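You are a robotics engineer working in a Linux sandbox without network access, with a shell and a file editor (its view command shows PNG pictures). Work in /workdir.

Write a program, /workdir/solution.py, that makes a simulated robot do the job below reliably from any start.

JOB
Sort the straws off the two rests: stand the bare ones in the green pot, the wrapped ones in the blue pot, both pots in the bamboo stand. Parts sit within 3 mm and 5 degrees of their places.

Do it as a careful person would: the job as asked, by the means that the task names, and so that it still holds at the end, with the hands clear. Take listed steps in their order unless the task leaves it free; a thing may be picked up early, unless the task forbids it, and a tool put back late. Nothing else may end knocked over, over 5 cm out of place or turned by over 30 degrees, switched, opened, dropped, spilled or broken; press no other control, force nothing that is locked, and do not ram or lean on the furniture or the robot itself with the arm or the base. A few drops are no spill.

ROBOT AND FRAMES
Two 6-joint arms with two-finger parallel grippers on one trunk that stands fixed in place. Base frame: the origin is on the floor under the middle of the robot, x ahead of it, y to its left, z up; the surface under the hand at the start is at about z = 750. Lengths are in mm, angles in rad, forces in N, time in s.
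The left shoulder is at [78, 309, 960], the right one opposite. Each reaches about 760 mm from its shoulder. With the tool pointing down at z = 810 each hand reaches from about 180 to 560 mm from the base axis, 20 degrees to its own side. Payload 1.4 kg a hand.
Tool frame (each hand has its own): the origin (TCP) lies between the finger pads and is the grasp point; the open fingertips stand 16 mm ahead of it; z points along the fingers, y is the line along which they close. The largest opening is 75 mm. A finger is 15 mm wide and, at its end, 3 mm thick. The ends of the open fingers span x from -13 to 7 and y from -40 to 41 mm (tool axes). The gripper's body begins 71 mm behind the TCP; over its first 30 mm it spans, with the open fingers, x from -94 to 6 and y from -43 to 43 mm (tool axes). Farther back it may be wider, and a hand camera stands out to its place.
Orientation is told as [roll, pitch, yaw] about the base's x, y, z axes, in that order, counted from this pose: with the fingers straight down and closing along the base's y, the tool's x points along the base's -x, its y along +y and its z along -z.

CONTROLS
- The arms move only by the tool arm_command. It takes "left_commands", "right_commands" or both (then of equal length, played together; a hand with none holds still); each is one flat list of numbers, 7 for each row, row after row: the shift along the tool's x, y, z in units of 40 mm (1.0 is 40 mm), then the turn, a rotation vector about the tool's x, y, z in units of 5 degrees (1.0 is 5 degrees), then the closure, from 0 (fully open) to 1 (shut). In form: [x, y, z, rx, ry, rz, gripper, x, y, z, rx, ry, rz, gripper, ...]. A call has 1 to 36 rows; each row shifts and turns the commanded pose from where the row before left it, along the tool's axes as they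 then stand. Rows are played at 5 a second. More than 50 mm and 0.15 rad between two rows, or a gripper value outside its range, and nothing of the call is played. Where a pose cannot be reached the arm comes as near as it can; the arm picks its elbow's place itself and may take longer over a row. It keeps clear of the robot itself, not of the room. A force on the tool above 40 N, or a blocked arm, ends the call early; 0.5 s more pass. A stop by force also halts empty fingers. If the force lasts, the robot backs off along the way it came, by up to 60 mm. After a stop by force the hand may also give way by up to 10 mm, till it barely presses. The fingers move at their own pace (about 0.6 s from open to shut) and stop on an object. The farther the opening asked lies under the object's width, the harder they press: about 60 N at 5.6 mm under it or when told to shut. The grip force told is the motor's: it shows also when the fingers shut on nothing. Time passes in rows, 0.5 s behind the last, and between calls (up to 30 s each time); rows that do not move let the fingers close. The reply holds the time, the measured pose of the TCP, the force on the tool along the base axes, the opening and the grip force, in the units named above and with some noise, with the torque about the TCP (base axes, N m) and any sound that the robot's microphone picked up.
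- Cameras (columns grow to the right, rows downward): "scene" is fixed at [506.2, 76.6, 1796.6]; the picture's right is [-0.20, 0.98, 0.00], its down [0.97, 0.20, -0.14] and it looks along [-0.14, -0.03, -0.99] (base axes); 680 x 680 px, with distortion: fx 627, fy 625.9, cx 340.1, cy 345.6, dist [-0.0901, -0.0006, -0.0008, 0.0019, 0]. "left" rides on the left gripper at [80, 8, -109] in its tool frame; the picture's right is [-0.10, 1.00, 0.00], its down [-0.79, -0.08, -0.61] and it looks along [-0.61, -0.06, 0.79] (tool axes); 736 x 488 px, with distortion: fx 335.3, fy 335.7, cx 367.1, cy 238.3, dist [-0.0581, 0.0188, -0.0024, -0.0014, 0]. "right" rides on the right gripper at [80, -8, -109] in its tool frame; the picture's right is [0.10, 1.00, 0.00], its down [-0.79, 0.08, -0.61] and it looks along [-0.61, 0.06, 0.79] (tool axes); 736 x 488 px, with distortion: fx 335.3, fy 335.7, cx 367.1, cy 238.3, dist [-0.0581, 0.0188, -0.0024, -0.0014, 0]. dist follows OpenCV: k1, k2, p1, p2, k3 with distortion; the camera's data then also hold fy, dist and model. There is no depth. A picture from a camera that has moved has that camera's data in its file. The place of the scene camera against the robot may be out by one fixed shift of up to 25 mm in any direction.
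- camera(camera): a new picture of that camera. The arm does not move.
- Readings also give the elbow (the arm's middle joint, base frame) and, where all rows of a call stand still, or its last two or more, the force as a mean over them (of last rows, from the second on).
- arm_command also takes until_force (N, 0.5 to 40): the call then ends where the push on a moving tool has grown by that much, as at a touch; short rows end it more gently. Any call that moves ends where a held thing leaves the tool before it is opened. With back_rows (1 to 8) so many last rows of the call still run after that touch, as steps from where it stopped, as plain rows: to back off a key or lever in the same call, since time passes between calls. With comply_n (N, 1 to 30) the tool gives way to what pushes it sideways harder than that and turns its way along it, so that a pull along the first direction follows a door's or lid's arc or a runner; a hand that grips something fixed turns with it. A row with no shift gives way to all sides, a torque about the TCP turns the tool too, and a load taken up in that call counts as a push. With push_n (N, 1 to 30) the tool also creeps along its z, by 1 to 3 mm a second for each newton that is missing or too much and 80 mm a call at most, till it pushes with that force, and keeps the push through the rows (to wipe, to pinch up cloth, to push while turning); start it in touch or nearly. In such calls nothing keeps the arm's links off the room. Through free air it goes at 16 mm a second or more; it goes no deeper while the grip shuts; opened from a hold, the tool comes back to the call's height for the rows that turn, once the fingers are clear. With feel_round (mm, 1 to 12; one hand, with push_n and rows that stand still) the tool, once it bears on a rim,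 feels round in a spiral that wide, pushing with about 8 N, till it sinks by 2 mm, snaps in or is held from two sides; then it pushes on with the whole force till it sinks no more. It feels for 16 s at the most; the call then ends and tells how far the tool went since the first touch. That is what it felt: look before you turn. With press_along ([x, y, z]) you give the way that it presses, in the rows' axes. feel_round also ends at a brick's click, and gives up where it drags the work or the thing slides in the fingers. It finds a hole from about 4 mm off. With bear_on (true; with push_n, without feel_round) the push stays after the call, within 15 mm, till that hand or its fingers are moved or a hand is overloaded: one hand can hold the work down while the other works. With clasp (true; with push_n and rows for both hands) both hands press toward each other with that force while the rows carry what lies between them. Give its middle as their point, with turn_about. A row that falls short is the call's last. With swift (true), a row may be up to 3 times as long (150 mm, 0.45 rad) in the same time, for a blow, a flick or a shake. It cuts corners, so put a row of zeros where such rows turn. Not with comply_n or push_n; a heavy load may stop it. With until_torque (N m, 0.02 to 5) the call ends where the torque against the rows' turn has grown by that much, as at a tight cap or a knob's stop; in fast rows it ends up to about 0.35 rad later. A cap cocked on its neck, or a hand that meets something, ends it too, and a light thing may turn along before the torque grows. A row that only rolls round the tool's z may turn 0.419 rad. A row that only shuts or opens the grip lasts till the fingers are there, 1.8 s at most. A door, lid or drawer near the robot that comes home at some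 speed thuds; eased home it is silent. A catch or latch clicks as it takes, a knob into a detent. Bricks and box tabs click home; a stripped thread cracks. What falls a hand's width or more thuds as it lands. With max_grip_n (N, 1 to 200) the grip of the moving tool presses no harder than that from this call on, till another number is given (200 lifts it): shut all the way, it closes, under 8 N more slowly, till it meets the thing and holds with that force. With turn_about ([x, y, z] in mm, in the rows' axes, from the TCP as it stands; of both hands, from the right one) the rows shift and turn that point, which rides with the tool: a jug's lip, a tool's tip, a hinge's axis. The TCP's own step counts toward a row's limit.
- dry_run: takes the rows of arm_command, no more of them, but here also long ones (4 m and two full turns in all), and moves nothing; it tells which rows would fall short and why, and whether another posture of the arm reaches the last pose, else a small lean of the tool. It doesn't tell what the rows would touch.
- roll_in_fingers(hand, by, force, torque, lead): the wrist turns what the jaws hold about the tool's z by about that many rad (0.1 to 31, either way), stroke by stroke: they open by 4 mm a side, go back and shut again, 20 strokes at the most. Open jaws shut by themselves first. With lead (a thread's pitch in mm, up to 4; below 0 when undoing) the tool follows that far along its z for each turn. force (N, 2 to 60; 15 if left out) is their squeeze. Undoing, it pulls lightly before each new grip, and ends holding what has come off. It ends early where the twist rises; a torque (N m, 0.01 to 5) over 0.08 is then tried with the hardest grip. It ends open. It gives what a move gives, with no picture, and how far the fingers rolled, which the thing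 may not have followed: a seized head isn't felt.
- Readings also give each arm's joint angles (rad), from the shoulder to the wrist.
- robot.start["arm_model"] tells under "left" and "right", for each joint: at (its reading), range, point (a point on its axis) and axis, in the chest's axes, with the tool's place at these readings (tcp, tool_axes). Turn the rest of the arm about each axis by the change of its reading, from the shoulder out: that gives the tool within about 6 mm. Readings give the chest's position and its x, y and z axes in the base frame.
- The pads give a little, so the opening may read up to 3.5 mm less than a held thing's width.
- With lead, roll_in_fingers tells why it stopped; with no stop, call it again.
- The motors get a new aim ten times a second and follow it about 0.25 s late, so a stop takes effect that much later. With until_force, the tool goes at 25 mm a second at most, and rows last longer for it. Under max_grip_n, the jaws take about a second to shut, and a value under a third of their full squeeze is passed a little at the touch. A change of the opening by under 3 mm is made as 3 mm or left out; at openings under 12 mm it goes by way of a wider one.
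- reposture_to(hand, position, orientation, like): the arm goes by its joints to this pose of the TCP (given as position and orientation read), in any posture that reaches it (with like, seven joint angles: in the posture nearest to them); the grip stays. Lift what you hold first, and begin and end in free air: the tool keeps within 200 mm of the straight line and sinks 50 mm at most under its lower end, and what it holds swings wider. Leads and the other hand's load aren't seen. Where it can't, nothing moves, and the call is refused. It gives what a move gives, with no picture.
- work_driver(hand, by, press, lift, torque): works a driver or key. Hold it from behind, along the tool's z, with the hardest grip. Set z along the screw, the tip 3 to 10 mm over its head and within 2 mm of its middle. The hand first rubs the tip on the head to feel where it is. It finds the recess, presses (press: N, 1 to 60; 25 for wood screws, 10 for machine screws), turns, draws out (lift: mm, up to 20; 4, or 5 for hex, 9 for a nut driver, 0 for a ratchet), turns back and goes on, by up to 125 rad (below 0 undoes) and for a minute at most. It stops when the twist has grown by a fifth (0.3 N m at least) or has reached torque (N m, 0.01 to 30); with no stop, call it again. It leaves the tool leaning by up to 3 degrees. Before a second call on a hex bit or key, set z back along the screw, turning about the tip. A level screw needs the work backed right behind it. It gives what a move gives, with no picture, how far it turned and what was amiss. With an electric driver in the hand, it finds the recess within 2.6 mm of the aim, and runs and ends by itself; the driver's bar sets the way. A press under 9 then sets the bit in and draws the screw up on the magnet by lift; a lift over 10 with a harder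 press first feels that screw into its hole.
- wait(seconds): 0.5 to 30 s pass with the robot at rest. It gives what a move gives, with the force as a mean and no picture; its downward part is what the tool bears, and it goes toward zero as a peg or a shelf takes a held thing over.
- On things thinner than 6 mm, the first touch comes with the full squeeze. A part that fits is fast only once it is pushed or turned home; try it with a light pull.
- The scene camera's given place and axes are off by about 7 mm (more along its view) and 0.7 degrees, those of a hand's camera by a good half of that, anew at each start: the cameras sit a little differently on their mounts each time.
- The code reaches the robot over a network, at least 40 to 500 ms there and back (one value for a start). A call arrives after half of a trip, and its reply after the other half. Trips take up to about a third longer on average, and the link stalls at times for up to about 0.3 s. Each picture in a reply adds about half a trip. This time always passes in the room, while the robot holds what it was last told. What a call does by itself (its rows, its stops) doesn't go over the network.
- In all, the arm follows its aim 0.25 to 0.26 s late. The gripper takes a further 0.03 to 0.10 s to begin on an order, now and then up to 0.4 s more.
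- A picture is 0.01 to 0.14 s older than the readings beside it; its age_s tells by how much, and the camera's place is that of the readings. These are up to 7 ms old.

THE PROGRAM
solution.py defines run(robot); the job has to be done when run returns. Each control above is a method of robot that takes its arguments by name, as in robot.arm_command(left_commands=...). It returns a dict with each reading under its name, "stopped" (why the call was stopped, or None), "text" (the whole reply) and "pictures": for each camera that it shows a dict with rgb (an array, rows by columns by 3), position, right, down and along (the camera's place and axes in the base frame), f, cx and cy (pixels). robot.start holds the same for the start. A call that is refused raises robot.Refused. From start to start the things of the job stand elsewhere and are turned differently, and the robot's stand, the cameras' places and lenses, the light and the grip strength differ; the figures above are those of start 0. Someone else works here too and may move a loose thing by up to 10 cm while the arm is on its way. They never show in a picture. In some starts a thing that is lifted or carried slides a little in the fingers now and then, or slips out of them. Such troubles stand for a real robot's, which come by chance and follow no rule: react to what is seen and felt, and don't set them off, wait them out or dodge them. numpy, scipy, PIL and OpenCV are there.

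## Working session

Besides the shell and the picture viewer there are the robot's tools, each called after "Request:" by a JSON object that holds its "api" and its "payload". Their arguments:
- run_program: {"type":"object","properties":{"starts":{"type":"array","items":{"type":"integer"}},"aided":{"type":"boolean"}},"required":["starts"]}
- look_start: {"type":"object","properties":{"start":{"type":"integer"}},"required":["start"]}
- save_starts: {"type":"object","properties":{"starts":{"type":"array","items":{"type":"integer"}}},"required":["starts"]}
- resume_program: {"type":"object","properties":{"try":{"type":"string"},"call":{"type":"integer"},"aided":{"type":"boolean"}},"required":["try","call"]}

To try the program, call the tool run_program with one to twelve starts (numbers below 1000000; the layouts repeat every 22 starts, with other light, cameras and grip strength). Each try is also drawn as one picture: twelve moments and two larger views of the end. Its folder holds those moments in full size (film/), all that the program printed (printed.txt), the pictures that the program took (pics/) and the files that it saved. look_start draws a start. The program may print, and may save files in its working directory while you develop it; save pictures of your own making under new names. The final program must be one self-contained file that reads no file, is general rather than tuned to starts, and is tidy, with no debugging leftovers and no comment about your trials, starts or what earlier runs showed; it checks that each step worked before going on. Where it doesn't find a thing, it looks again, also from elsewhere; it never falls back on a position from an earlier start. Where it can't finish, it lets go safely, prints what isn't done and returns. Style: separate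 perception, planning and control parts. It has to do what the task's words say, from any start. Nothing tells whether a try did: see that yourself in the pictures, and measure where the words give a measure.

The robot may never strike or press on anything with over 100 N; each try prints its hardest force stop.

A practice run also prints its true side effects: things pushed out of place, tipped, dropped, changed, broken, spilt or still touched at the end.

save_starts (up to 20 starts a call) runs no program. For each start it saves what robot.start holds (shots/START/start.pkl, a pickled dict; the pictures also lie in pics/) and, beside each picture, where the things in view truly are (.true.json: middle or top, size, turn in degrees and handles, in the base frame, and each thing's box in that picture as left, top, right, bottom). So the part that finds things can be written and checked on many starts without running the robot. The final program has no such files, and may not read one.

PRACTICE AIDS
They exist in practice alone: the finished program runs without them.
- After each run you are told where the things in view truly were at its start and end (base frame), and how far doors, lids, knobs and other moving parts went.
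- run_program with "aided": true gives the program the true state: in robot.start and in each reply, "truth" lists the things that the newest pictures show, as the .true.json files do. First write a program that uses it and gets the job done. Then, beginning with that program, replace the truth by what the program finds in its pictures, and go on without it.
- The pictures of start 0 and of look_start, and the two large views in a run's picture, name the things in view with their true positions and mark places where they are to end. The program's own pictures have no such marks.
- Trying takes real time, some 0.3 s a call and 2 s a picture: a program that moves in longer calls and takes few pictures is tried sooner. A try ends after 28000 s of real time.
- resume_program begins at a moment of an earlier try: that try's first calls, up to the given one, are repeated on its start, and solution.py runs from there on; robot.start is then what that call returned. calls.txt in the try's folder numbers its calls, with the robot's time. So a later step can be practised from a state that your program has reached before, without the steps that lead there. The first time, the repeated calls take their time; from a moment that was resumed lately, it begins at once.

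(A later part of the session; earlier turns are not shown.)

```bash
cd /workdir/dev; cat src/6_task.py
```

```text
# ============================================================================
# Looking about: both arms and the cameras at work together
# ============================================================================


class Crew:
    """Both arms and the cameras: pictures, moves through free air, and taking stock of the things."""

    def __init__(self, robot):
        self.robot, self.world = robot, World(robot.start)
        self.arms = {hand: Arm(robot, self.world, name) for name, hand in self.world.hands.items()}
        self.start_view = View(robot.start["pictures"]["scene"], self.world.cameras["scene"])
        self.start_cover = cover(self.world, self.start_view)
        self.baseline = None
        self.lost = {False: 0, True: 0}  # bare and wrapped straws whose place is not known
        self.shaken = False  # whether there was a trouble since stock was last taken

    def view(self, name):
        return View(self.robot.camera(camera=name)["pictures"][name], self.world.cameras[name])

    def look(self, name, *needed):
        """Fit the estimate to a new picture, and check that all things are in their places."""
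        view = self.view(name)
        self.verify(self.world.observe(view), needed)
        return view

    def verify(self, shares, needed):
        """Seek the things that a view missed with the scene camera. Raise Trouble if one has gone from its place."""
        doubtful = [thing for thing, share in shares.items() if share < FOUND and not isinstance(thing.parent, Hand)
                    and (thing in needed or not isinstance(thing, Straw))]
        second = self.world.observe(self.view("scene")) if doubtful else {}
        for thing in doubtful:
            if second.get(thing, thing not in needed) < FOUND:
                raise Trouble(f"the {thing.name} is not where it was")

    def regard(self, arm, observer, thing, slip, target):
        """Measure with both hands' cameras how a thing lies in the fingers, and where its target is."""
        self.check_grip(arm, thing)
        shares = fit_held(self.world, self.view(arm.name), self.view(observer.name), thing, slip)
        self.verify(shares, [target])

    def check_pots(self, arm):
        """Raise Trouble if the scene camera or the other hand's should show a standing pot, and neither does."""
        pots, missed = [pot for pot in self.world.all(Pot) if pot.parent is None and pot.colour], set()
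        for name in ("scene", self.world.other(arm.hand).name):
            shares = self.world.probe(self.view(name), pots) if pots else {}
            pots = [pot for pot in pots if shares.get(pot, 0) < FOUND]
            missed = (missed | set(shares)) & set(pots)
        for pot in missed:
            raise Trouble(f"the {pot.name} is not where it was")

    def check_grip(self, arm, thing):
        if not arm.holds(thing):
            raise Trouble(f"the {thing.name} slipped out of the {arm.name} hand")

    def room(self, arm, *later):
        """The room of an arm as it is now, and with the other arm in some later poses."""
        other, thing = self.world.other(arm.hand), self.world.held(arm.hand)
        postures = [other.joints] + [solve_joints(other.side, pose, other.state, margin=0.0) for pose in later]
        return Room(self.world, arm.hand, max(arm.hand.opening, arm.opening),
                    NO_LOAD if thing is None else load_cloud(thing, thing.state),
                    other_postures=[joints for joints in postures if joints is not None])

    def move(self, arm, pose):
        self.assume(arm, solve_joints(arm.hand.side, pose, arm.hand.state, margin=0.0))

    def assume(self, arm, posture):
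        """Go to a posture; on the way down among the pots, stop now and then to see that they are still in place."""
        room = self.room(arm)
        route = None if posture is None else room.route(posture)
        if route is None:
            raise Trouble(f"the {arm.name} arm has no free way")
        for count, leg in enumerate(room.legs(route)):
            if count and not self.shaken:
                self.check_pots(arm)
            arm.travel(leg)

    def park(self, arm):
        if abs(parking(arm.hand) - arm.hand.joints).max() > 0.1:
            self.assume(arm, parking(arm.hand))

    def park_both(self):
        """An arm whose way is barred goes second."""
        for arm in sorted(self.arms.values(), key=lambda arm: self.room(arm).route(parking(arm.hand)) is None):
            self.park(arm)

    def watch(self, worker, target, *poses):
        """Set the other arm where it sees the target and is out of the way of the worker's poses."""
        arm = self.arms[self.world.other(worker.hand)]
        arm.opening = FULL_OPENING
        posture = next(viewpoints(self.room(arm, *poses), arm.camera, target, (45, 35, 55), (440, 500, 570),
                                  (25, 40, 10, 55)), None)
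        if posture is None:
            self.park(arm)
        elif abs(posture - arm.hand.joints).max() > 0.1:
            self.assume(arm, posture)
        return arm

    def visit(self, arm, target, pitches, distances, swings=(0, 20, -20, 40, -40)):
        """A view of the target by the arm's camera, or None if there is no place for it."""
        posture = next(viewpoints(self.room(arm), arm.camera, target, pitches, distances, swings), None)
        if posture is None:
            return None
        self.assume(arm, posture)
        return self.view(arm.name)

    def tour(self):
        """Views of the table from both hands, each of which goes back to its parking place."""
        for arm in self.arms.values():
            for x, y in ((450, 330), (450, 60), (650, 60), (650, 330)):
                view = self.visit(arm, np.array([x, arm.hand.side * y, TABLE]), (10, 25, 40), (360, 420))
                if view is not None:
                    yield view
            self.park(arm)

    def calibrate(self):
        """Measure each hand camera's mount by its fingers, which stay sharp in a mean of pictures from several poses."""
        for arm in self.arms.values():
            pictures, side = [self.view(arm.name).lens], arm.hand.side
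            for y, z, heading, pitch in ((330, 1040, 0, 35), (480, 1060, 30, 60)):
                self.move(arm, tool_pose([380, side * y, z], side * heading * DEG, pitch * DEG))
                pictures.append(self.view(arm.name).lens)
            self.park(arm)
            pictures.append(self.view(arm.name).lens)
            mean = dict(pictures[0], rgb=np.mean([picture["rgb"] for picture in pictures], axis=0))
            fingers = self.world.add(Fingers("fingers", np.eye(4), arm.hand), np.zeros(6))
            self.world.observe(View(mean, arm.camera), [fingers])
            self.world.remove(fingers)

    def find(self, thing, scene):
        """Seek a stand, a rest or a pot near its last place, on the whole table, and then with the hands' cameras."""
        areas = [WORK_AREA]
        if thing in self.world.bodies:
            areas.insert(0, [(value - 130, value + 130) for value in thing.place[:2]])
        if not (any(locate(self.world, scene, thing, area) for area in areas)
                or any(locate(self.world, view, thing) for view in self.tour())):
            raise Trouble(f"the {thing.name} cannot be found")

    def survey(self):
        """Find all things, tell the pots by their colour, and learn the errors of both arms on the way."""
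        world, scene = self.world, self.view("scene")
        for kind, name, count in ((Stand, "stand", 1), (Rest, "rest", 2)):
            while len(world.all(kind)) < count:
                self.find(kind(name, None), scene)
        while sum(pot.colour is not None or not pot.tried for pot in world.all(Pot)) < 2:
            self.find(Pot("pot", None), scene)
        self.list_straws(scene, world.all(Rest))
        hidden = cover(world, scene, clutter(world))
        self.baseline = Baseline(scene, hidden)
        self.baseline.extend(self.start_view, hidden | self.start_cover)
        for arm in self.arms.values():
            self.inspect_rest(arm)
            stand, pots = world.all(Stand)[0], np.mean([pot.place for pot in world.all(Pot)[-2:]], axis=0) + 60 * UP
            for target, pitches, distances in ((stand.place, (10, 20), (330, 380)), (pots, (40,), (400, 450)),
                                               (stand.place, (45,), (380, 420))):
                view = self.visit(arm, target, pitches, distances)
                if view is not None:
                    name_pots(world, view, world.observe(view))
            self.park(arm)
        for pot in world.all(Pot):
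            pot.tried = True
        if not {GREEN, BLUE} <= {pot.colour for pot in world.all(Pot)}:
            raise Trouble("the green and the blue pot are not both in sight")

    def inspect_rest(self, arm):
        """Look at the rest on the arm's side from close by."""
        rest = min(self.world.all(Rest), key=lambda rest: stretch(arm.hand, rest.place))
        view = self.visit(arm, rest.place, (5, 15, 25), (330, 380))
        if view is not None and self.world.observe(view).get(rest, 0) >= FOUND:
            self.list_straws(view, [rest])

    def list_straws(self, view, rests):
        """Enter the straws that a view shows in notches where none is known."""
        world, new = self.world, []
        for rest in rests:
            for notch, content in zip(rest.NOTCHES, notch_contents(world, view, rest)):
                if content in ("bare", "wrapped") and world.in_notch(rest, notch) is None:
                    new.append(world.add(Straw(content == "wrapped", rest.notch_pose(notch), rest), IN_NOTCH))
                    fit_lengthwise(world, view, new[-1], 45)
        shares = world.observe(view) if new else {}
        for straw in new:
            if shares.get(straw, 1) >= FOUND:
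                self.enter(straw)
            else:
                world.remove(straw)

    def strike_straws(self, scene):
        """Count as lost the straws that the scene camera does not show in their places."""
        world = self.world
        for rest in world.all(Rest):
            for notch, content in zip(rest.NOTCHES, notch_contents(world, scene, rest)):
                straw = world.in_notch(rest, notch)
                if straw and content and not straw.name.startswith(content):
                    self.lose(straw)
        for thing, share in world.observe(scene).items():
            if isinstance(thing, Straw) and not isinstance(thing.parent, Hand) and share < FOUND:
                self.lose(thing)

    def lose(self, straw):
        self.world.remove(straw)
        self.lost[straw.wrapped] += 1

    def enter(self, straw):
        self.lost[straw.wrapped] = max(self.lost[straw.wrapped] - 1, 0)

    def take_stock(self):
        """Park the arms, find whatever has moved, and seek the straws that are not in a notch or a pot."""
        world = self.world
        self.park_both()
        scene = self.view("scene")
        standing = [thing for thing in world.all((Stand, Rest, Pot)) if not isinstance(thing.parent, Hand)]
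        shares = world.observe(scene, standing)
        for thing in standing:
            if shares.get(thing, 0) < thing.SURE:
                place, covered = thing.place.copy(), cover(world, scene, [thing])
                self.find(thing, scene)
                if self.baseline and not isinstance(thing, Pot) and np.linalg.norm(thing.place - place) > 4:
                    self.baseline.follow(scene, covered, cover(world, scene, [thing]))
        self.strike_straws(scene)
        self.list_straws(scene, world.all(Rest))
        for arm in self.arms.values():
            if any(self.lost.values()):
                self.inspect_rest(arm)
                self.park(arm)
        if self.baseline:
            for wrapped in (True, False):  # in this order, as a wrapped straw's shadow is like a bare straw
                self.seek_strays(scene, wrapped)
            if not any(self.lost.values()):
                self.baseline.extend(scene, cover(world, scene, clutter(world)))

    def seek_strays(self, scene, wrapped):
        for score, straw in self.baseline.strays(self.world, scene, wrapped, 0.5 if self.lost[wrapped] else 0.0):
            if score < (STRAY_HINT if self.lost[wrapped] else STRAY_PLAIN):
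                break
            bed(self.world, scene, straw)
            if self.confirm(straw):
                self.enter(straw)
            else:
                self.world.remove(straw)

    def confirm(self, straw):
        """Look at a stray straw from two sides, to learn how it lies and whether it is one at all."""
        world, arm, shares = self.world, self.arms[nearest_first(self.arms, straw.place)[0]], []
        for way in (1, -1):
            view = self.visit(arm, straw.place, (10, 25, 40), (270, 330, 400), way * np.array([35, 20, 5]))
            if view is not None:
                world.observe(view)
                fit_lengthwise(world, view, straw, 45)
                bed(world, view, straw)
                shares.append(world.observe(view).get(straw, 0))
        self.park(arm)
        return bool(shares) and np.mean(shares) > FOUND and not runs_along(world, straw)


# ============================================================================
# The task
# ============================================================================

STRAW_WATCH = 125 * UP  # the other hand looks this far above a pot's foot, to see both the pot and the straw
SAME_TROUBLES, ALL_TROUBLES = 3, 25


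class Job(Crew):
    """The steps of the job. Each checks its result, and can be begun anew after a trouble."""

    def __init__(self, robot):
        super().__init__(robot)
        self.busy = None  # the hand that last handled a straw
        self.troubles = collections.Counter()

    def pot_for(self, wrapped):
        return next(pot for pot in self.world.all(Pot) if pot.colour == (BLUE if wrapped else GREEN))

    def fill(self, wrapped):
        """Stand all straws of one kind in their pot."""
        world, pot = self.world, self.pot_for(wrapped)
        for arm in self.arms.values():
            if isinstance(world.held(arm.hand), Straw):
                self.deliver(arm, world.held(arm.hand))
        self.arrange()
        for _ in range(40):
            straws = [straw for straw in world.all(Straw) if straw.wrapped == wrapped]
            if not straws:
                self.take_stock()
                if not any(straw.wrapped == wrapped for straw in world.all(Straw)):
                    return
                continue
            move = choose_straw(world, straws, pot, self.busy)
            if move is not None:
                self.sort(move, pot)
                continue
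            pots = sorted(world.all(Pot), key=lambda other: 150 if other is pot else straws[0].distance(other.place[None])[0])
            move = plan_making_way(world, pots, lambda: plan_straw(world, straws[0], pot, list(self.arms), 10))
            if move is None:
                raise Trouble(f"a {straws[0].name} is out of reach")
            self.move_pot(move)

    def arrange(self):
        """Bring pots that have straws to take within easy reach of both arms."""
        world = self.world
        pots = sorted((self.pot_for(wrapped) for wrapped in (False, True)), key=lambda pot: -pot.place[0])
        for _ in range(4):
            far = [pot for pot in pots if max(stretch(hand, pot.place) for hand in self.arms) > EASY_STRETCH
                   and any(self.pot_for(straw.wrapped) is pot for straw in world.all(Straw))]
            move = far and (plan_staging(world, far) or plan_making_way(
                world, [pot for pot in pots if pot not in far], lambda: plan_staging(world, far), far))
            if not move:
                return
            self.move_pot(move)

    def sort(self, move, pot):
        world, straw, arm = self.world, move.straw, self.arms[move.hand]
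        self.busy, arm.opening = arm.hand, STRAW_OPENING
        straw.tries += 1
        self.watch(arm, pot.place + STRAW_WATCH, straw_view(move.grasp), move.goal)
        self.move(arm, straw_view(move.grasp))
        view = self.look(arm.name) if straw.parent is None else self.look(arm.name, straw, straw.parent)
        fit_lengthwise(world, view, straw, 20)
        move = plan_straw(world, straw, pot, [arm.hand], 5)
        if move is None:
            raise Trouble(f"a {straw.name} cannot be grasped")
        self.take_straw(arm, straw, move.grasp)
        if move.berth is None:
            self.deliver(arm, straw)
        else:
            self.lay(arm, straw, move.berth)

    def take_straw(self, arm, straw, grasp):
        self.move(arm, above(grasp, 30))
        arm.glide(above(grasp, 17), pace=10)
        arm.settle(above(grasp, 17), (3, 1, 3))
        arm.glide(grasp, pace=8)
        arm.settle(grasp, (2.5, 1.5, 1.5))
        arm.shut(5.0, 8)
        if not arm.holds(straw):
            raise Trouble(f"the grasp of a {straw.name} failed")
        self.world.put(straw, arm.hand.pose @ pinched(inverse(arm.hand.pose) @ straw.pose), IN_FINGERS, arm.hand)
        arm.glide(above(grasp, 12), above(grasp, 60), pace=14)
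        self.check_grip(arm, straw)

    def deliver(self, arm, straw):
        """Stand a held straw in its pot; put it down again if that cannot be done."""
        world, pot = self.world, self.pot_for(straw.wrapped)
        for attempt in range(4):
            way = plan_insertion(world, arm.hand, straw, straw.state, pot, 0)
            if way is None:
                self.lay(arm, straw)
                raise Trouble(f"the {pot.name} is out of reach")
            offset, angle = arm.miss(way.clear)
            if attempt and np.linalg.norm(offset) < 30 and angle < 10 * DEG:
                break
            observer = self.watch(arm, pot.place + STRAW_WATCH, way.clear, way.release)
            self.move(arm, way.clear)
            self.regard(arm, observer, straw, SLIP_OF_STRAW, pot)
        try:
            arm.glide(way.mouth, pace=18)
            self.check_pots(arm)
            arm.glide(way.release, pace=18)
            if arm.holds(straw):
                self.regard(arm, observer, straw, SLIP_OF_STRAW / 2, pot)
                if not enters(straw, pot):
                    raise Trouble(f"a {straw.name} missed the {pot.name}")
        except Trouble:
            arm.glide(way.mouth, way.clear)
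            raise
        slipped = not arm.holds(straw)
        arm.open(STRAW_OPENING)
        world.remove(straw)
        pot.straws.append(straw)
        world.loosen(pot, NUDGE)
        arm.glide(way.away)
        if slipped:
            raise Trouble(f"a {straw.name} slipped out over the {pot.name}")

    def lay(self, arm, straw, *berth):
        """Lay a held straw in the berth, or else in the first place that the arm can reach with it.

        One that lies so badly in the fingers that there is no such place is left to swing level as it touches down.
        """
        for swing in (0, PLAIN_LEAN - footward(straw.state)[1]):
            straw.state = turn("y", swing) @ straw.state
            places = itertools.chain(berth, resting_places(self.world, arm.hand, straw))
            if any(self.lay_at(arm, straw, *place) for place in places):
                return
        raise Trouble(f"there is no place for the {straw.name}")

    def lay_at(self, arm, straw, rest, target):
        """Lay a held straw on a rest or, with none, on the table. Tell whether the arm could reach the target."""
        world, room = self.world, Room(self.world, arm.hand, STRAW_OPENING)
        pose, frame = laying(room, straw.state, target, 2), rest or world.all(Stand)[0]
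        if pose is None:
            return False
        local = inverse(frame.pose) @ target
        self.move(arm, above(pose, 30))
        self.check_grip(arm, straw)
        world.loosen(straw, SLIP_OF_STRAW / 3)
        self.look(arm.name, rest)
        pose = laying(room, straw.state, frame.pose @ local, 1)
        if pose is None:
            return False
        arm.settle(above(pose, 12), (2, 1, 3))
        arm.glide(pose, pace=8)
        self.check_grip(arm, straw)
        arm.open(STRAW_OPENING)
        world.put(straw, frame.pose @ local, IN_NOTCH, rest)
        arm.glide(above(pose, 12), above(pose, 45))
        if rest is None:
            self.lose(straw)
        return True

    def seats(self):
        return dict(zip((self.pot_for(False), self.pot_for(True)), self.world.all(Stand)[0].holes()))

    def seat(self):
        """Stand both pots in the holes; one that sits too near its hole's wall is set a second time."""
        self.unload()
        for _ in range(6):
            places = {pot: hole for pot, hole in self.seats().items() if not sits(pot, hole, 2.3 if pot.sets < 2 else 3)}
            if not places:
                return
            plan = functools.partial(plan_seating, self.world, places)
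            move = plan() or plan_making_way(self.world, self.world.all(Pot), plan)
            if move is None:
                raise Trouble("no hand can bring a pot to the stand")
            self.move_pot(move)
            move.pot.sets += move.place is places.get(move.pot)

    def move_pot(self, move):
        arm, pot, origin = self.arms[move.hand], move.pot, move.pot.place.copy()
        arm.opening = FULL_OPENING
        observer = self.watch(arm, move.place + 50 * UP, move.hold, move.goal, *pot_approach(move.goal))
        self.take_pot(arm, pot, move.hold)
        try:
            self.bring_pot(arm, observer, pot, move.place)
        except Trouble:
            if pot.parent is arm.hand and arm.holds(pot):
                self.bring_pot(arm, observer, pot, origin)
            raise

    def take_pot(self, arm, pot, hold):
        world, relative = self.world, shift(*-pot.place) @ hold
        self.move(arm, pot_approach(hold)[0])
        self.look(arm.name, pot)
        for pose in pot_approach(shift(*pot.place) @ relative)[1:]:
            arm.glide(pose)
            self.look(arm.name, pot)
        hold = shift(*pot.place) @ relative
        arm.settle(backed_off(hold, POT_STANDOFF), (2, 0.8, 2))
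        arm.glide(backed_off(hold, 28), pace=8)
        arm.settle(backed_off(hold, 28), (2, 0.8, 2))
        arm.glide(hold, pace=8)
        arm.settle(hold, (2.5, 1.5, 2.5))
        arm.shut(0.0, 4)
        if not arm.holds(pot):
            raise Trouble(f"the grasp of the {pot.name} failed")
        world.put(pot, arm.hand.pose @ pinched(inverse(arm.hand.pose) @ pot.pose), IN_FINGERS, arm.hand)
        pot.squeeze = arm.hand.opening / (2 * pot.radius(POT_GRIP_HEIGHT))

    def bring_pot(self, arm, observer, pot, place):
        """Carry a held pot low to the place, set it down and draw back."""
        lifted = raised(arm.hand.pose, max(carry_height(pot.place, place) - pot.place[2], 0))
        arm.glide(lifted, pace=8)
        arm.settle(lifted, 3)
        self.check_grip(arm, pot)
        carry = plan_carry(self.world, arm.hand, pot, pot.state, lifted, place, 2)
        if carry is None:
            raise Trouble(f"there is no way for the {pot.name}")
        arm.glide(*carry[1], pace=12)
        self.lower_pot(arm, observer, pot, place, bearing(carry[2][:3, 2]))
        arm.open(FULL_OPENING)
        self.set_free(pot)
        way_out = pot_approach(arm.hand.pose)
        arm.glide(way_out[1], pace=8)
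        self.look(arm.name, pot)
        self.look(observer.name, pot)
        self.move(arm, way_out[0])

    def lower_pot(self, arm, observer, pot, place, heading):
        """Lower a held pot in steps, centring it by sight before each, until it is seen to stand at the place."""
        stand, in_stand = self.world.all(Stand)[0], place[2] > TABLE + 4
        for _ in range(3):
            self.regard(arm, observer, pot, SLIP_OF_POT, stand)
            for height in (27, 9, -1) if in_stand else (9, -1):
                if in_stand:
                    place = min(stand.holes(), key=lambda hole: np.linalg.norm(hole - place))
                hold = pot_setting(Room(self.world, arm.hand, FULL_OPENING), pot.state, place, heading)
                arm.settle(raised(hold, pot.place[2] - place[2]), (1.2, 0.7, 1.2))
                arm.glide(raised(hold, height), pace=6)
                self.regard(arm, observer, pot, SLIP_OF_POT / 3, stand)
                if in_stand and pot.place[2] > place[2] + height + 8:
                    break
            else:
                if np.linalg.norm(pot.place - place) < (8 if in_stand else 15):
                    return
            arm.glide(raised(arm.hand.pose, carry_height(place) - pot.place[2]), pace=8)
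        raise Trouble(f"the {pot.name} does not go down into its place")

    def set_free(self, pot):
        upright = shift(*pot.place[:2], ground_height(self.world, pot.place))
        self.world.put(pot, upright, SET_DOWN, source=self.world.all(Stand)[0])
        pot.squeeze = 1.0

    def unload(self):
        """Put down the straws that the hands still hold."""
        for hand, arm in self.arms.items():
            if isinstance(self.world.held(hand), Straw):
                self.lay(arm, self.world.held(hand))

    def free_hands(self):
        """Note what has left the hands, set a held pot down, and draw the hands out from among the things."""
        world = self.world
        for hand, arm in self.arms.items():
            thing = world.held(hand)
            if isinstance(thing, Straw) and not arm.holds(thing):
                self.lose(thing)
            elif isinstance(thing, Pot):
                if arm.holds(thing):
                    with contextlib.suppress(Trouble):
                        arm.glide(raised(hand.pose, ground_height(world, thing.place) - thing.place[2]), pace=6)
                self.set_free(thing)
            if world.held(hand) is None and arm.opening < STRAW_OPENING:
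                arm.open(FULL_OPENING if hand.opening > STRAW_OPENING or isinstance(thing, Pot) else STRAW_OPENING)
            if hand.place[2] < TABLE + 60:
                arm.glide(raised(hand.pose, 12), above(hand.pose, 50), pace=10)
            elif any(pot.distance(hand.place[None])[0] < 10 for pot in world.all(Pot)):
                arm.glide(pot_approach(hand.pose)[1], pace=8)

    def persist(self, step, *arguments):
        """Try a step until it works, or until a trouble keeps coming back with no headway. Tell whether it worked."""
        while True:
            try:
                if self.shaken:
                    self.free_hands()
                    self.take_stock()
                    self.shaken = False
                step(*arguments)
                return True
            except Trouble as trouble:
                print("Trouble:", trouble)
                case = str(trouble), sum(len(pot.straws) for pot in self.world.all(Pot))
                self.troubles[case] += 1
                self.shaken = True
                if self.troubles[case] >= SAME_TROUBLES or sum(self.troubles.values()) >= ALL_TROUBLES:
                    return False

    def stand_down(self):
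        """Leave nothing in the hands, and park them."""
        for step in [self.free_hands, self.unload] + [functools.partial(self.park, arm) for arm in self.arms.values()]:
            try:
                step()
            except Trouble as trouble:
                print("Trouble:", trouble)

    def faults(self):
        """What is not done, in words."""
        faults = [f"a {straw.name} is not in its pot" for straw in self.world.all(Straw)]
        faults += [f"{count} {Straw(wrapped, None).name}(s) not found" for wrapped, count in self.lost.items() if count]
        return faults + [f"the {pot.name} is not in the stand" for pot, hole in self.seats().items() if not sits(pot, hole, 3)]

    def work(self):
        """Do the job, and once more whatever the last look shows to be undone. Tell what is still not done."""
        self.persist(self.calibrate)
        if not self.persist(self.survey):
            return ["the things of the job were not all found"]
        for _ in range(2):
            for wrapped in (False, True, False, True):  # a straw that was hemmed in may be free the second time
                left = any(straw.wrapped == wrapped for straw in self.world.all(Straw))
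                if left and not self.persist(self.fill, wrapped):
                    self.stand_down()
            self.persist(self.seat)
            if not self.persist(self.take_stock):
                return self.faults() + ["the result could not be checked"]
            if not self.faults():
                break
        return self.faults()


def run(robot):
    job = Job(robot)
    faults = job.work()
    job.stand_down()
    print("Not done: " + "; ".join(faults) + "." if faults else "Done.")
```

```bash
cd /workdir/dev; cat mc.py; cat src/5_control.py; cat harness.py
```

```text
from lib import *
import types,signal
def _h(*a): raise KeyboardInterrupt
signal.signal(signal.SIGALRM,_h)
class Sim(Job):
    def __init__(s,w):
        s.world=w;s.arms={h:types.SimpleNamespace(hand=h) for h in w.hands.values()};s.busy=None;s.out=[];s.lost={};s.hook=None
    def take_stock(s): pass
    def sort(s,m,pot):
        w,st=s.world,m.straw;s.busy=m.hand;st.tries+=1
        if m.berth: st.parent=m.berth[0];st.state=inverse(st.parent.pose)@m.berth[1];s.out.append('R');return
        s.out.append('%s%d/%d'%(m.hand.name[0],round(footward(inverse(m.grasp)@st.pose)[1]/DEG),m.drop));pot.straws.append(st);w.remove(st)
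    def move_pot(s,m):
        s.out.append('%s%s%s@%.0f'%(m.pot.name[0].upper(),m.place[:2].astype(int) if m.place[2]<754 else '',m.hand.name[0],np.arccos(-m.hold[2,2])/DEG));m.pot.state=shift(*m.place)
def free(w,t):
    if isinstance(t,Pot):
        pts=apply(t.pose,rings(*[(Pot.radius(z)+5,z) for z in (1,15,22,30,80,148)]))
        if min(stretch(h,t.place) for h in w.hands.values())>762: return False
    else: pts=apply(t.pose,np.vstack([cloud(p,8) for p in t.parts]));pts=np.vstack([pts]+[load_cloud(x,x.pose) for x in w.all(Straw) if x.parent is t])
    return pts[:,0].min()>285 and all(o.distance(pts).min()>3 for o in w.things() if o is not t and o.parent is not t)
def trial(s,seed,kind):
    t0=time.time();w=trueworld(s);r=np.random.default_rng(seed);j=Sim(w);tag=''
    if kind:
        for _ in range(200):
            t=r.choice(w.all(kind));old=t.state;a=r.uniform(0,2*np.pi);d=r.uniform(50,100)
            t.state=shift(d*np.cos(a),d*np.sin(a))@old@turn('z',r.uniform(-.4,.4))
            if free(w,t): break
            t.state=old
        tag='%s %s->%s'%(t.name,old[:2,3].astype(int),t.place[:2].astype(int))
    ok='ok';signal.alarm(150)
    try: j.fill(False);j.fill(True);j.seat()
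    except Trouble as e: ok='FAIL '+str(e)
    except KeyboardInterrupt: ok='SLOW'
    signal.alarm(0)
    print(s,seed,ok,tag,' '.join(j.out),'%.0fs'%(time.time()-t0),flush=True)
    return w,j
if __name__=='__main__':
    kind={'p':Pot,'r':Rest,'s':Stand,'n':None}[sys.argv[1]]
    for n in range(int(sys.argv[2]),int(sys.argv[3])): trial(n%22,n,kind)
# ============================================================================
# Control: moving the arms and working the grippers
# ============================================================================


class Trouble(Exception):
    """A step did not work out."""


class Arm:
    """Turns true poses into rows of arm_command, and closes the loop on the readings."""

    def __init__(self, robot, world, name):
        self.robot, self.world, self.name = robot, world, name
        self.hand, self.camera = world.hands[name], world.cameras[name]
        self.command = read_pose(robot.start, name)
        self.opening = FULL_OPENING  # as commanded

    def play(self, poses, **options):
        """Send commanded poses, one to a row; raise Trouble if the robot stops early."""
        for first in range(0, len(poses), 36):
            rows = []
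            for pose in poses[first:first + 36]:
                twist = to_twist(inverse(self.command) @ pose)
                rows += [*(twist[3:] / 40), *(twist[:3] / (5 * DEG)), 1 - self.opening / FULL_OPENING]
                self.command = pose
            try:
                reply = self.robot.arm_command(**{self.name + "_commands": [float(x) for x in rows]}, **options)
                fault = reply["stopped"] or "leant on" in reply["text"] and "it touched something"
            except self.robot.Refused as refusal:
                reply, fault = self.robot.wait(seconds=0.5), refusal
            self.world.note(reply)
            measured = read_pose(reply, self.name)
            lag = to_twist(inverse(measured) @ self.command)
            if fault or np.linalg.norm(lag[3:]) > 10 or np.linalg.norm(lag[:3]) > 3 * DEG:
                self.command = measured
            if fault:
                raise Trouble(f"the {self.name} arm stopped: {fault}")

    def _commanded(self, joints):
        return arm_frames(self.hand.side, joints)[3]

    @staticmethod
    def _shares(first, second, pace):
        """Shares of a stretch, easing in and out, with about the pace in mm to a row."""
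        twist = to_twist(inverse(first) @ second)
        count = int(np.ceil(max(np.linalg.norm(twist[3:]), 330 * np.linalg.norm(twist[:3])) / pace)) + 1
        even = np.arange(1, count + 1) / count
        return (even + even * even * (3 - 2 * even)) / 2

    def travel(self, postures, pace=28.0):
        """Go through the postures, straight in joint space."""
        poses, start = [], ideal_joints(self.hand.side, self.command)
        start = self.hand.joints if start is None else start
        for goal in postures:
            shares = self._shares(self._commanded(start), self._commanded(goal), pace)
            while True:
                stretch = [self._commanded(start + share * (goal - start)) for share in shares]
                steps = np.array([to_twist(inverse(a) @ b) for a, b in zip([self._commanded(start)] + stretch, stretch)])
                if np.linalg.norm(steps[:, 3:], axis=1).max() < 44 and np.linalg.norm(steps[:, :3], axis=1).max() < 0.135:
                    break
                shares = np.interp(np.linspace(0, len(shares), len(shares) + 4)[1:], np.arange(len(shares) + 1), np.r_[0, shares])
            poses += stretch + stretch[-1:]
            start = goal
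        self.play(poses)

    def glide(self, *goals, pace=16.0, **options):
        """Move the tool in straight lines through true poses, keeping the present lead of the command."""
        lead = inverse(self._commanded(self.hand.joints)) @ self.command
        poses, start = [], self.command
        for goal in goals:
            joints = solve_joints(self.hand.side, goal, self.hand.state, margin=0.0)
            if joints is None:
                raise Trouble(f"the {self.name} arm cannot reach its goal")
            end = self._commanded(joints) @ lead
            poses += [between(start, end, share) for share in self._shares(start, end, pace)] + [end]
            start = end
        self.play(poses, **options)

    def miss(self, goal):
        """How far the tool truly is from a pose: shift along the tool's axes and turn."""
        twist = to_twist(inverse(self.hand.pose) @ goal)
        return twist[3:], np.linalg.norm(twist[:3])

    def settle(self, goal, tolerance):
        """Correct the tool's pose until it is within the tolerance; never push on against something."""
        for attempt in range(4):
            offset, angle = self.miss(goal)
            if (abs(offset) < tolerance).all() and angle < 1.5 * DEG:
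                break
            if attempt > 1 and np.linalg.norm(offset) > 8:
                raise Trouble(f"the {self.name} arm is held back")
            self.glide(goal)

    def open(self, opening):
        self.opening = opening
        self.play([self.command] * 3)

    def shut(self, opening, force):
        self.opening = opening
        self.play([self.command] * 5, max_grip_n=force)

    def holds(self, thing):
        """Whether the fingers press on something of that thing's width."""
        low, high = (4.5, 10.0) if isinstance(thing, Straw) else (50.0, 73.0)
        return self.hand.grip > 1 and self.opening < self.hand.opening and low < self.hand.opening < high


import pickle,sys,traceback,time,copy
np.set_printoptions(precision=1,suppress=True,linewidth=170)
LOG=open('dev.txt','w')
def log(*a): print(*a,file=LOG,flush=True)
LIMIT=900
class Tap:
    def __init__(s,robot):
        s.r=robot;s.start=robot.start;s.Refused=robot.Refused;s.log=[];s.truth=None;s.job=None;s.rec('start',{},robot.start)
    def rec(s,name,args,r):
        d={k:v for k,v in r.items() if k!='pictures'};d['pictures']={}
        for c,p in r.get('pictures',{}).items():
            p=dict(p);p['png']=cv2.imencode('.png',p.pop('rgb'))[1];d['pictures'][c]=p
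        d['call']=name;d['args']=args;s.log.append(d)
        if s.job and r.get('pictures'): d['world']=dump(s.job.world)
        if 'truth' in r and r['pictures']: s.truth=r['truth']+(s.log[-2].get('truth',[]) if len(s.log)>1 and s.log[-2]['pictures'] else [])
        extra=[l for l in r['text'].split('\n') if not l.startswith(('left_','right_','clock','chest','truth','left joints','right joints','hardest press','stops so far')) and l.strip()]
        if name=='arm_command' and (extra or r['stopped']): log('   #',len(s.log)-1,r['stopped'],extra)
    def __getattr__(s,name):
        def f(**a):
            if len(s.log)>LIMIT: raise RuntimeError('call limit')
            r=getattr(s.r,name)(**a);s.rec(name,a,r);return r
        return f
def dump(w):
    B=list(w.bodies)
    return dict(cov=w.covariance.copy(),bodies=[(type(b).__name__,{k:(B.index(v) if k=='parent' and v in B else [x.wrapped for x in v] if k=='straws' else copy.copy(v)) for k,v in vars(b).items() if k!='parts'}) for b in B])
def wrap(cls,name,before=None,after=None):
    f=getattr(cls,name)
    def g(s,*a,**k):
        if before: before(s,*a,**k)
        r=f(s,*a,**k)
        if after: after(s,r,*a,**k)
        return r
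    setattr(cls,name,g)
_run=run
def run(robot):
    tap=Tap(robot);N=lambda:len(tap.log)-1
    def near(b,T=None):
        T=T or tap.truth
        if not T: return ''
        c=apply(b.pose,[0,0,74.2]) if isinstance(b,Pot) else b.place
        k='paper pot' if isinstance(b,Pot) else 'sleeved' if b.wrapped else 'bare'
        t=min([x for x in T if k in x['name']],key=lambda x:np.linalg.norm(x['centre']-c),default=None)
        return '' if t is None else 'true-est %s tilt %d/%.1f'%(t['centre']-c,min(t['tilt'],180-t['tilt']),np.arccos(min(1,abs(b.axis[2])))/DEG)
    def looked(s,sh,needed):
        held=[t for t in s.world.things() if isinstance(t.parent,Hand)]
        show=[t for t in sh if t in needed or t in held or sh[t]<FOUND]
        log(' ',N(),*tap.log[-1]['pictures'],' '.join('%s%s=%.2f'%('*'*(t in held),t.name.replace(' ','_'),sh[t]) for t in show),*[('lean %.1f '%(footward(t.state)[1]/DEG) if isinstance(t,Straw) and t in held else '')+near(t) for t in held+[t for t in needed if isinstance(t,(Pot,Straw))]])
    wrap(Job,'__init__',after=lambda s,r,*a:setattr(tap,'job',s))
    wrap(Crew,'verify',before=looked)
    wrap(World,'probe',after=lambda s,r,v,b:log('   probe',N(),v.camera.name,*['%s=%.2f'%(t.name[0],x) for t,x in r.items()]))
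    wrap(Job,'sort',before=lambda s,m,p:log('SORT',N(),m.hand.name,m.straw.name,'drop',m.drop,'relay'*bool(m.berth),'t=%.0f'%time.process_time()))
    wrap(Arm,'shut',after=lambda s,r,*a:log('  shut',N(),s.hand.opening,tap.log[-1][s.name+'_finger_force']))
    wrap(Job,'move_pot',before=lambda s,m:log('POT',N(),m.pot.name,m.hand.name,m.place),after=lambda s,r,m:log('  placed',apply(m.pot.pose,[0,0,74.2])-[0,0,74.2]-min([m.place] if m.place[2]<754 else s.world.all(Stand)[0].holes(),key=lambda h:np.linalg.norm(h-m.place))))
    wrap(Crew,'take_stock',before=lambda s:log('STOCK',N()),after=lambda s,r:log('  stock',len(s.world.all(Straw)),s.lost))
    wrap(Crew,'confirm',after=lambda s,r,st:log('  stray',N(),st.name,st.place,r,near(st)))
    wrap(Crew,'find',after=lambda s,r,t,v:log('  found',t.name,t.place))
    wrap(Job,'free_hands',before=lambda s:log('RECOVER',N()))
    _T=Trouble.__init__
    Trouble.__init__=lambda s,m:(_T(s,m),log('TROUBLE',N(),m))[0]
    sc=Baseline.strays
    def sc2(*a):
        for x,t in sc(*a): log('  cand',a[3],'%.1f'%x,t.place[:2].round());yield x,t
    Baseline.strays=sc2
    if 'inject' in globals(): inject(tap)
    try: _run(tap)
    except Exception: log(traceback.format_exc());print(traceback.format_exc()[-600:])
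    finally:
        log('cpu %.0f calls %d'%(time.process_time(),N()));pickle.dump(tap.log,open('log.pkl','wb'))
```

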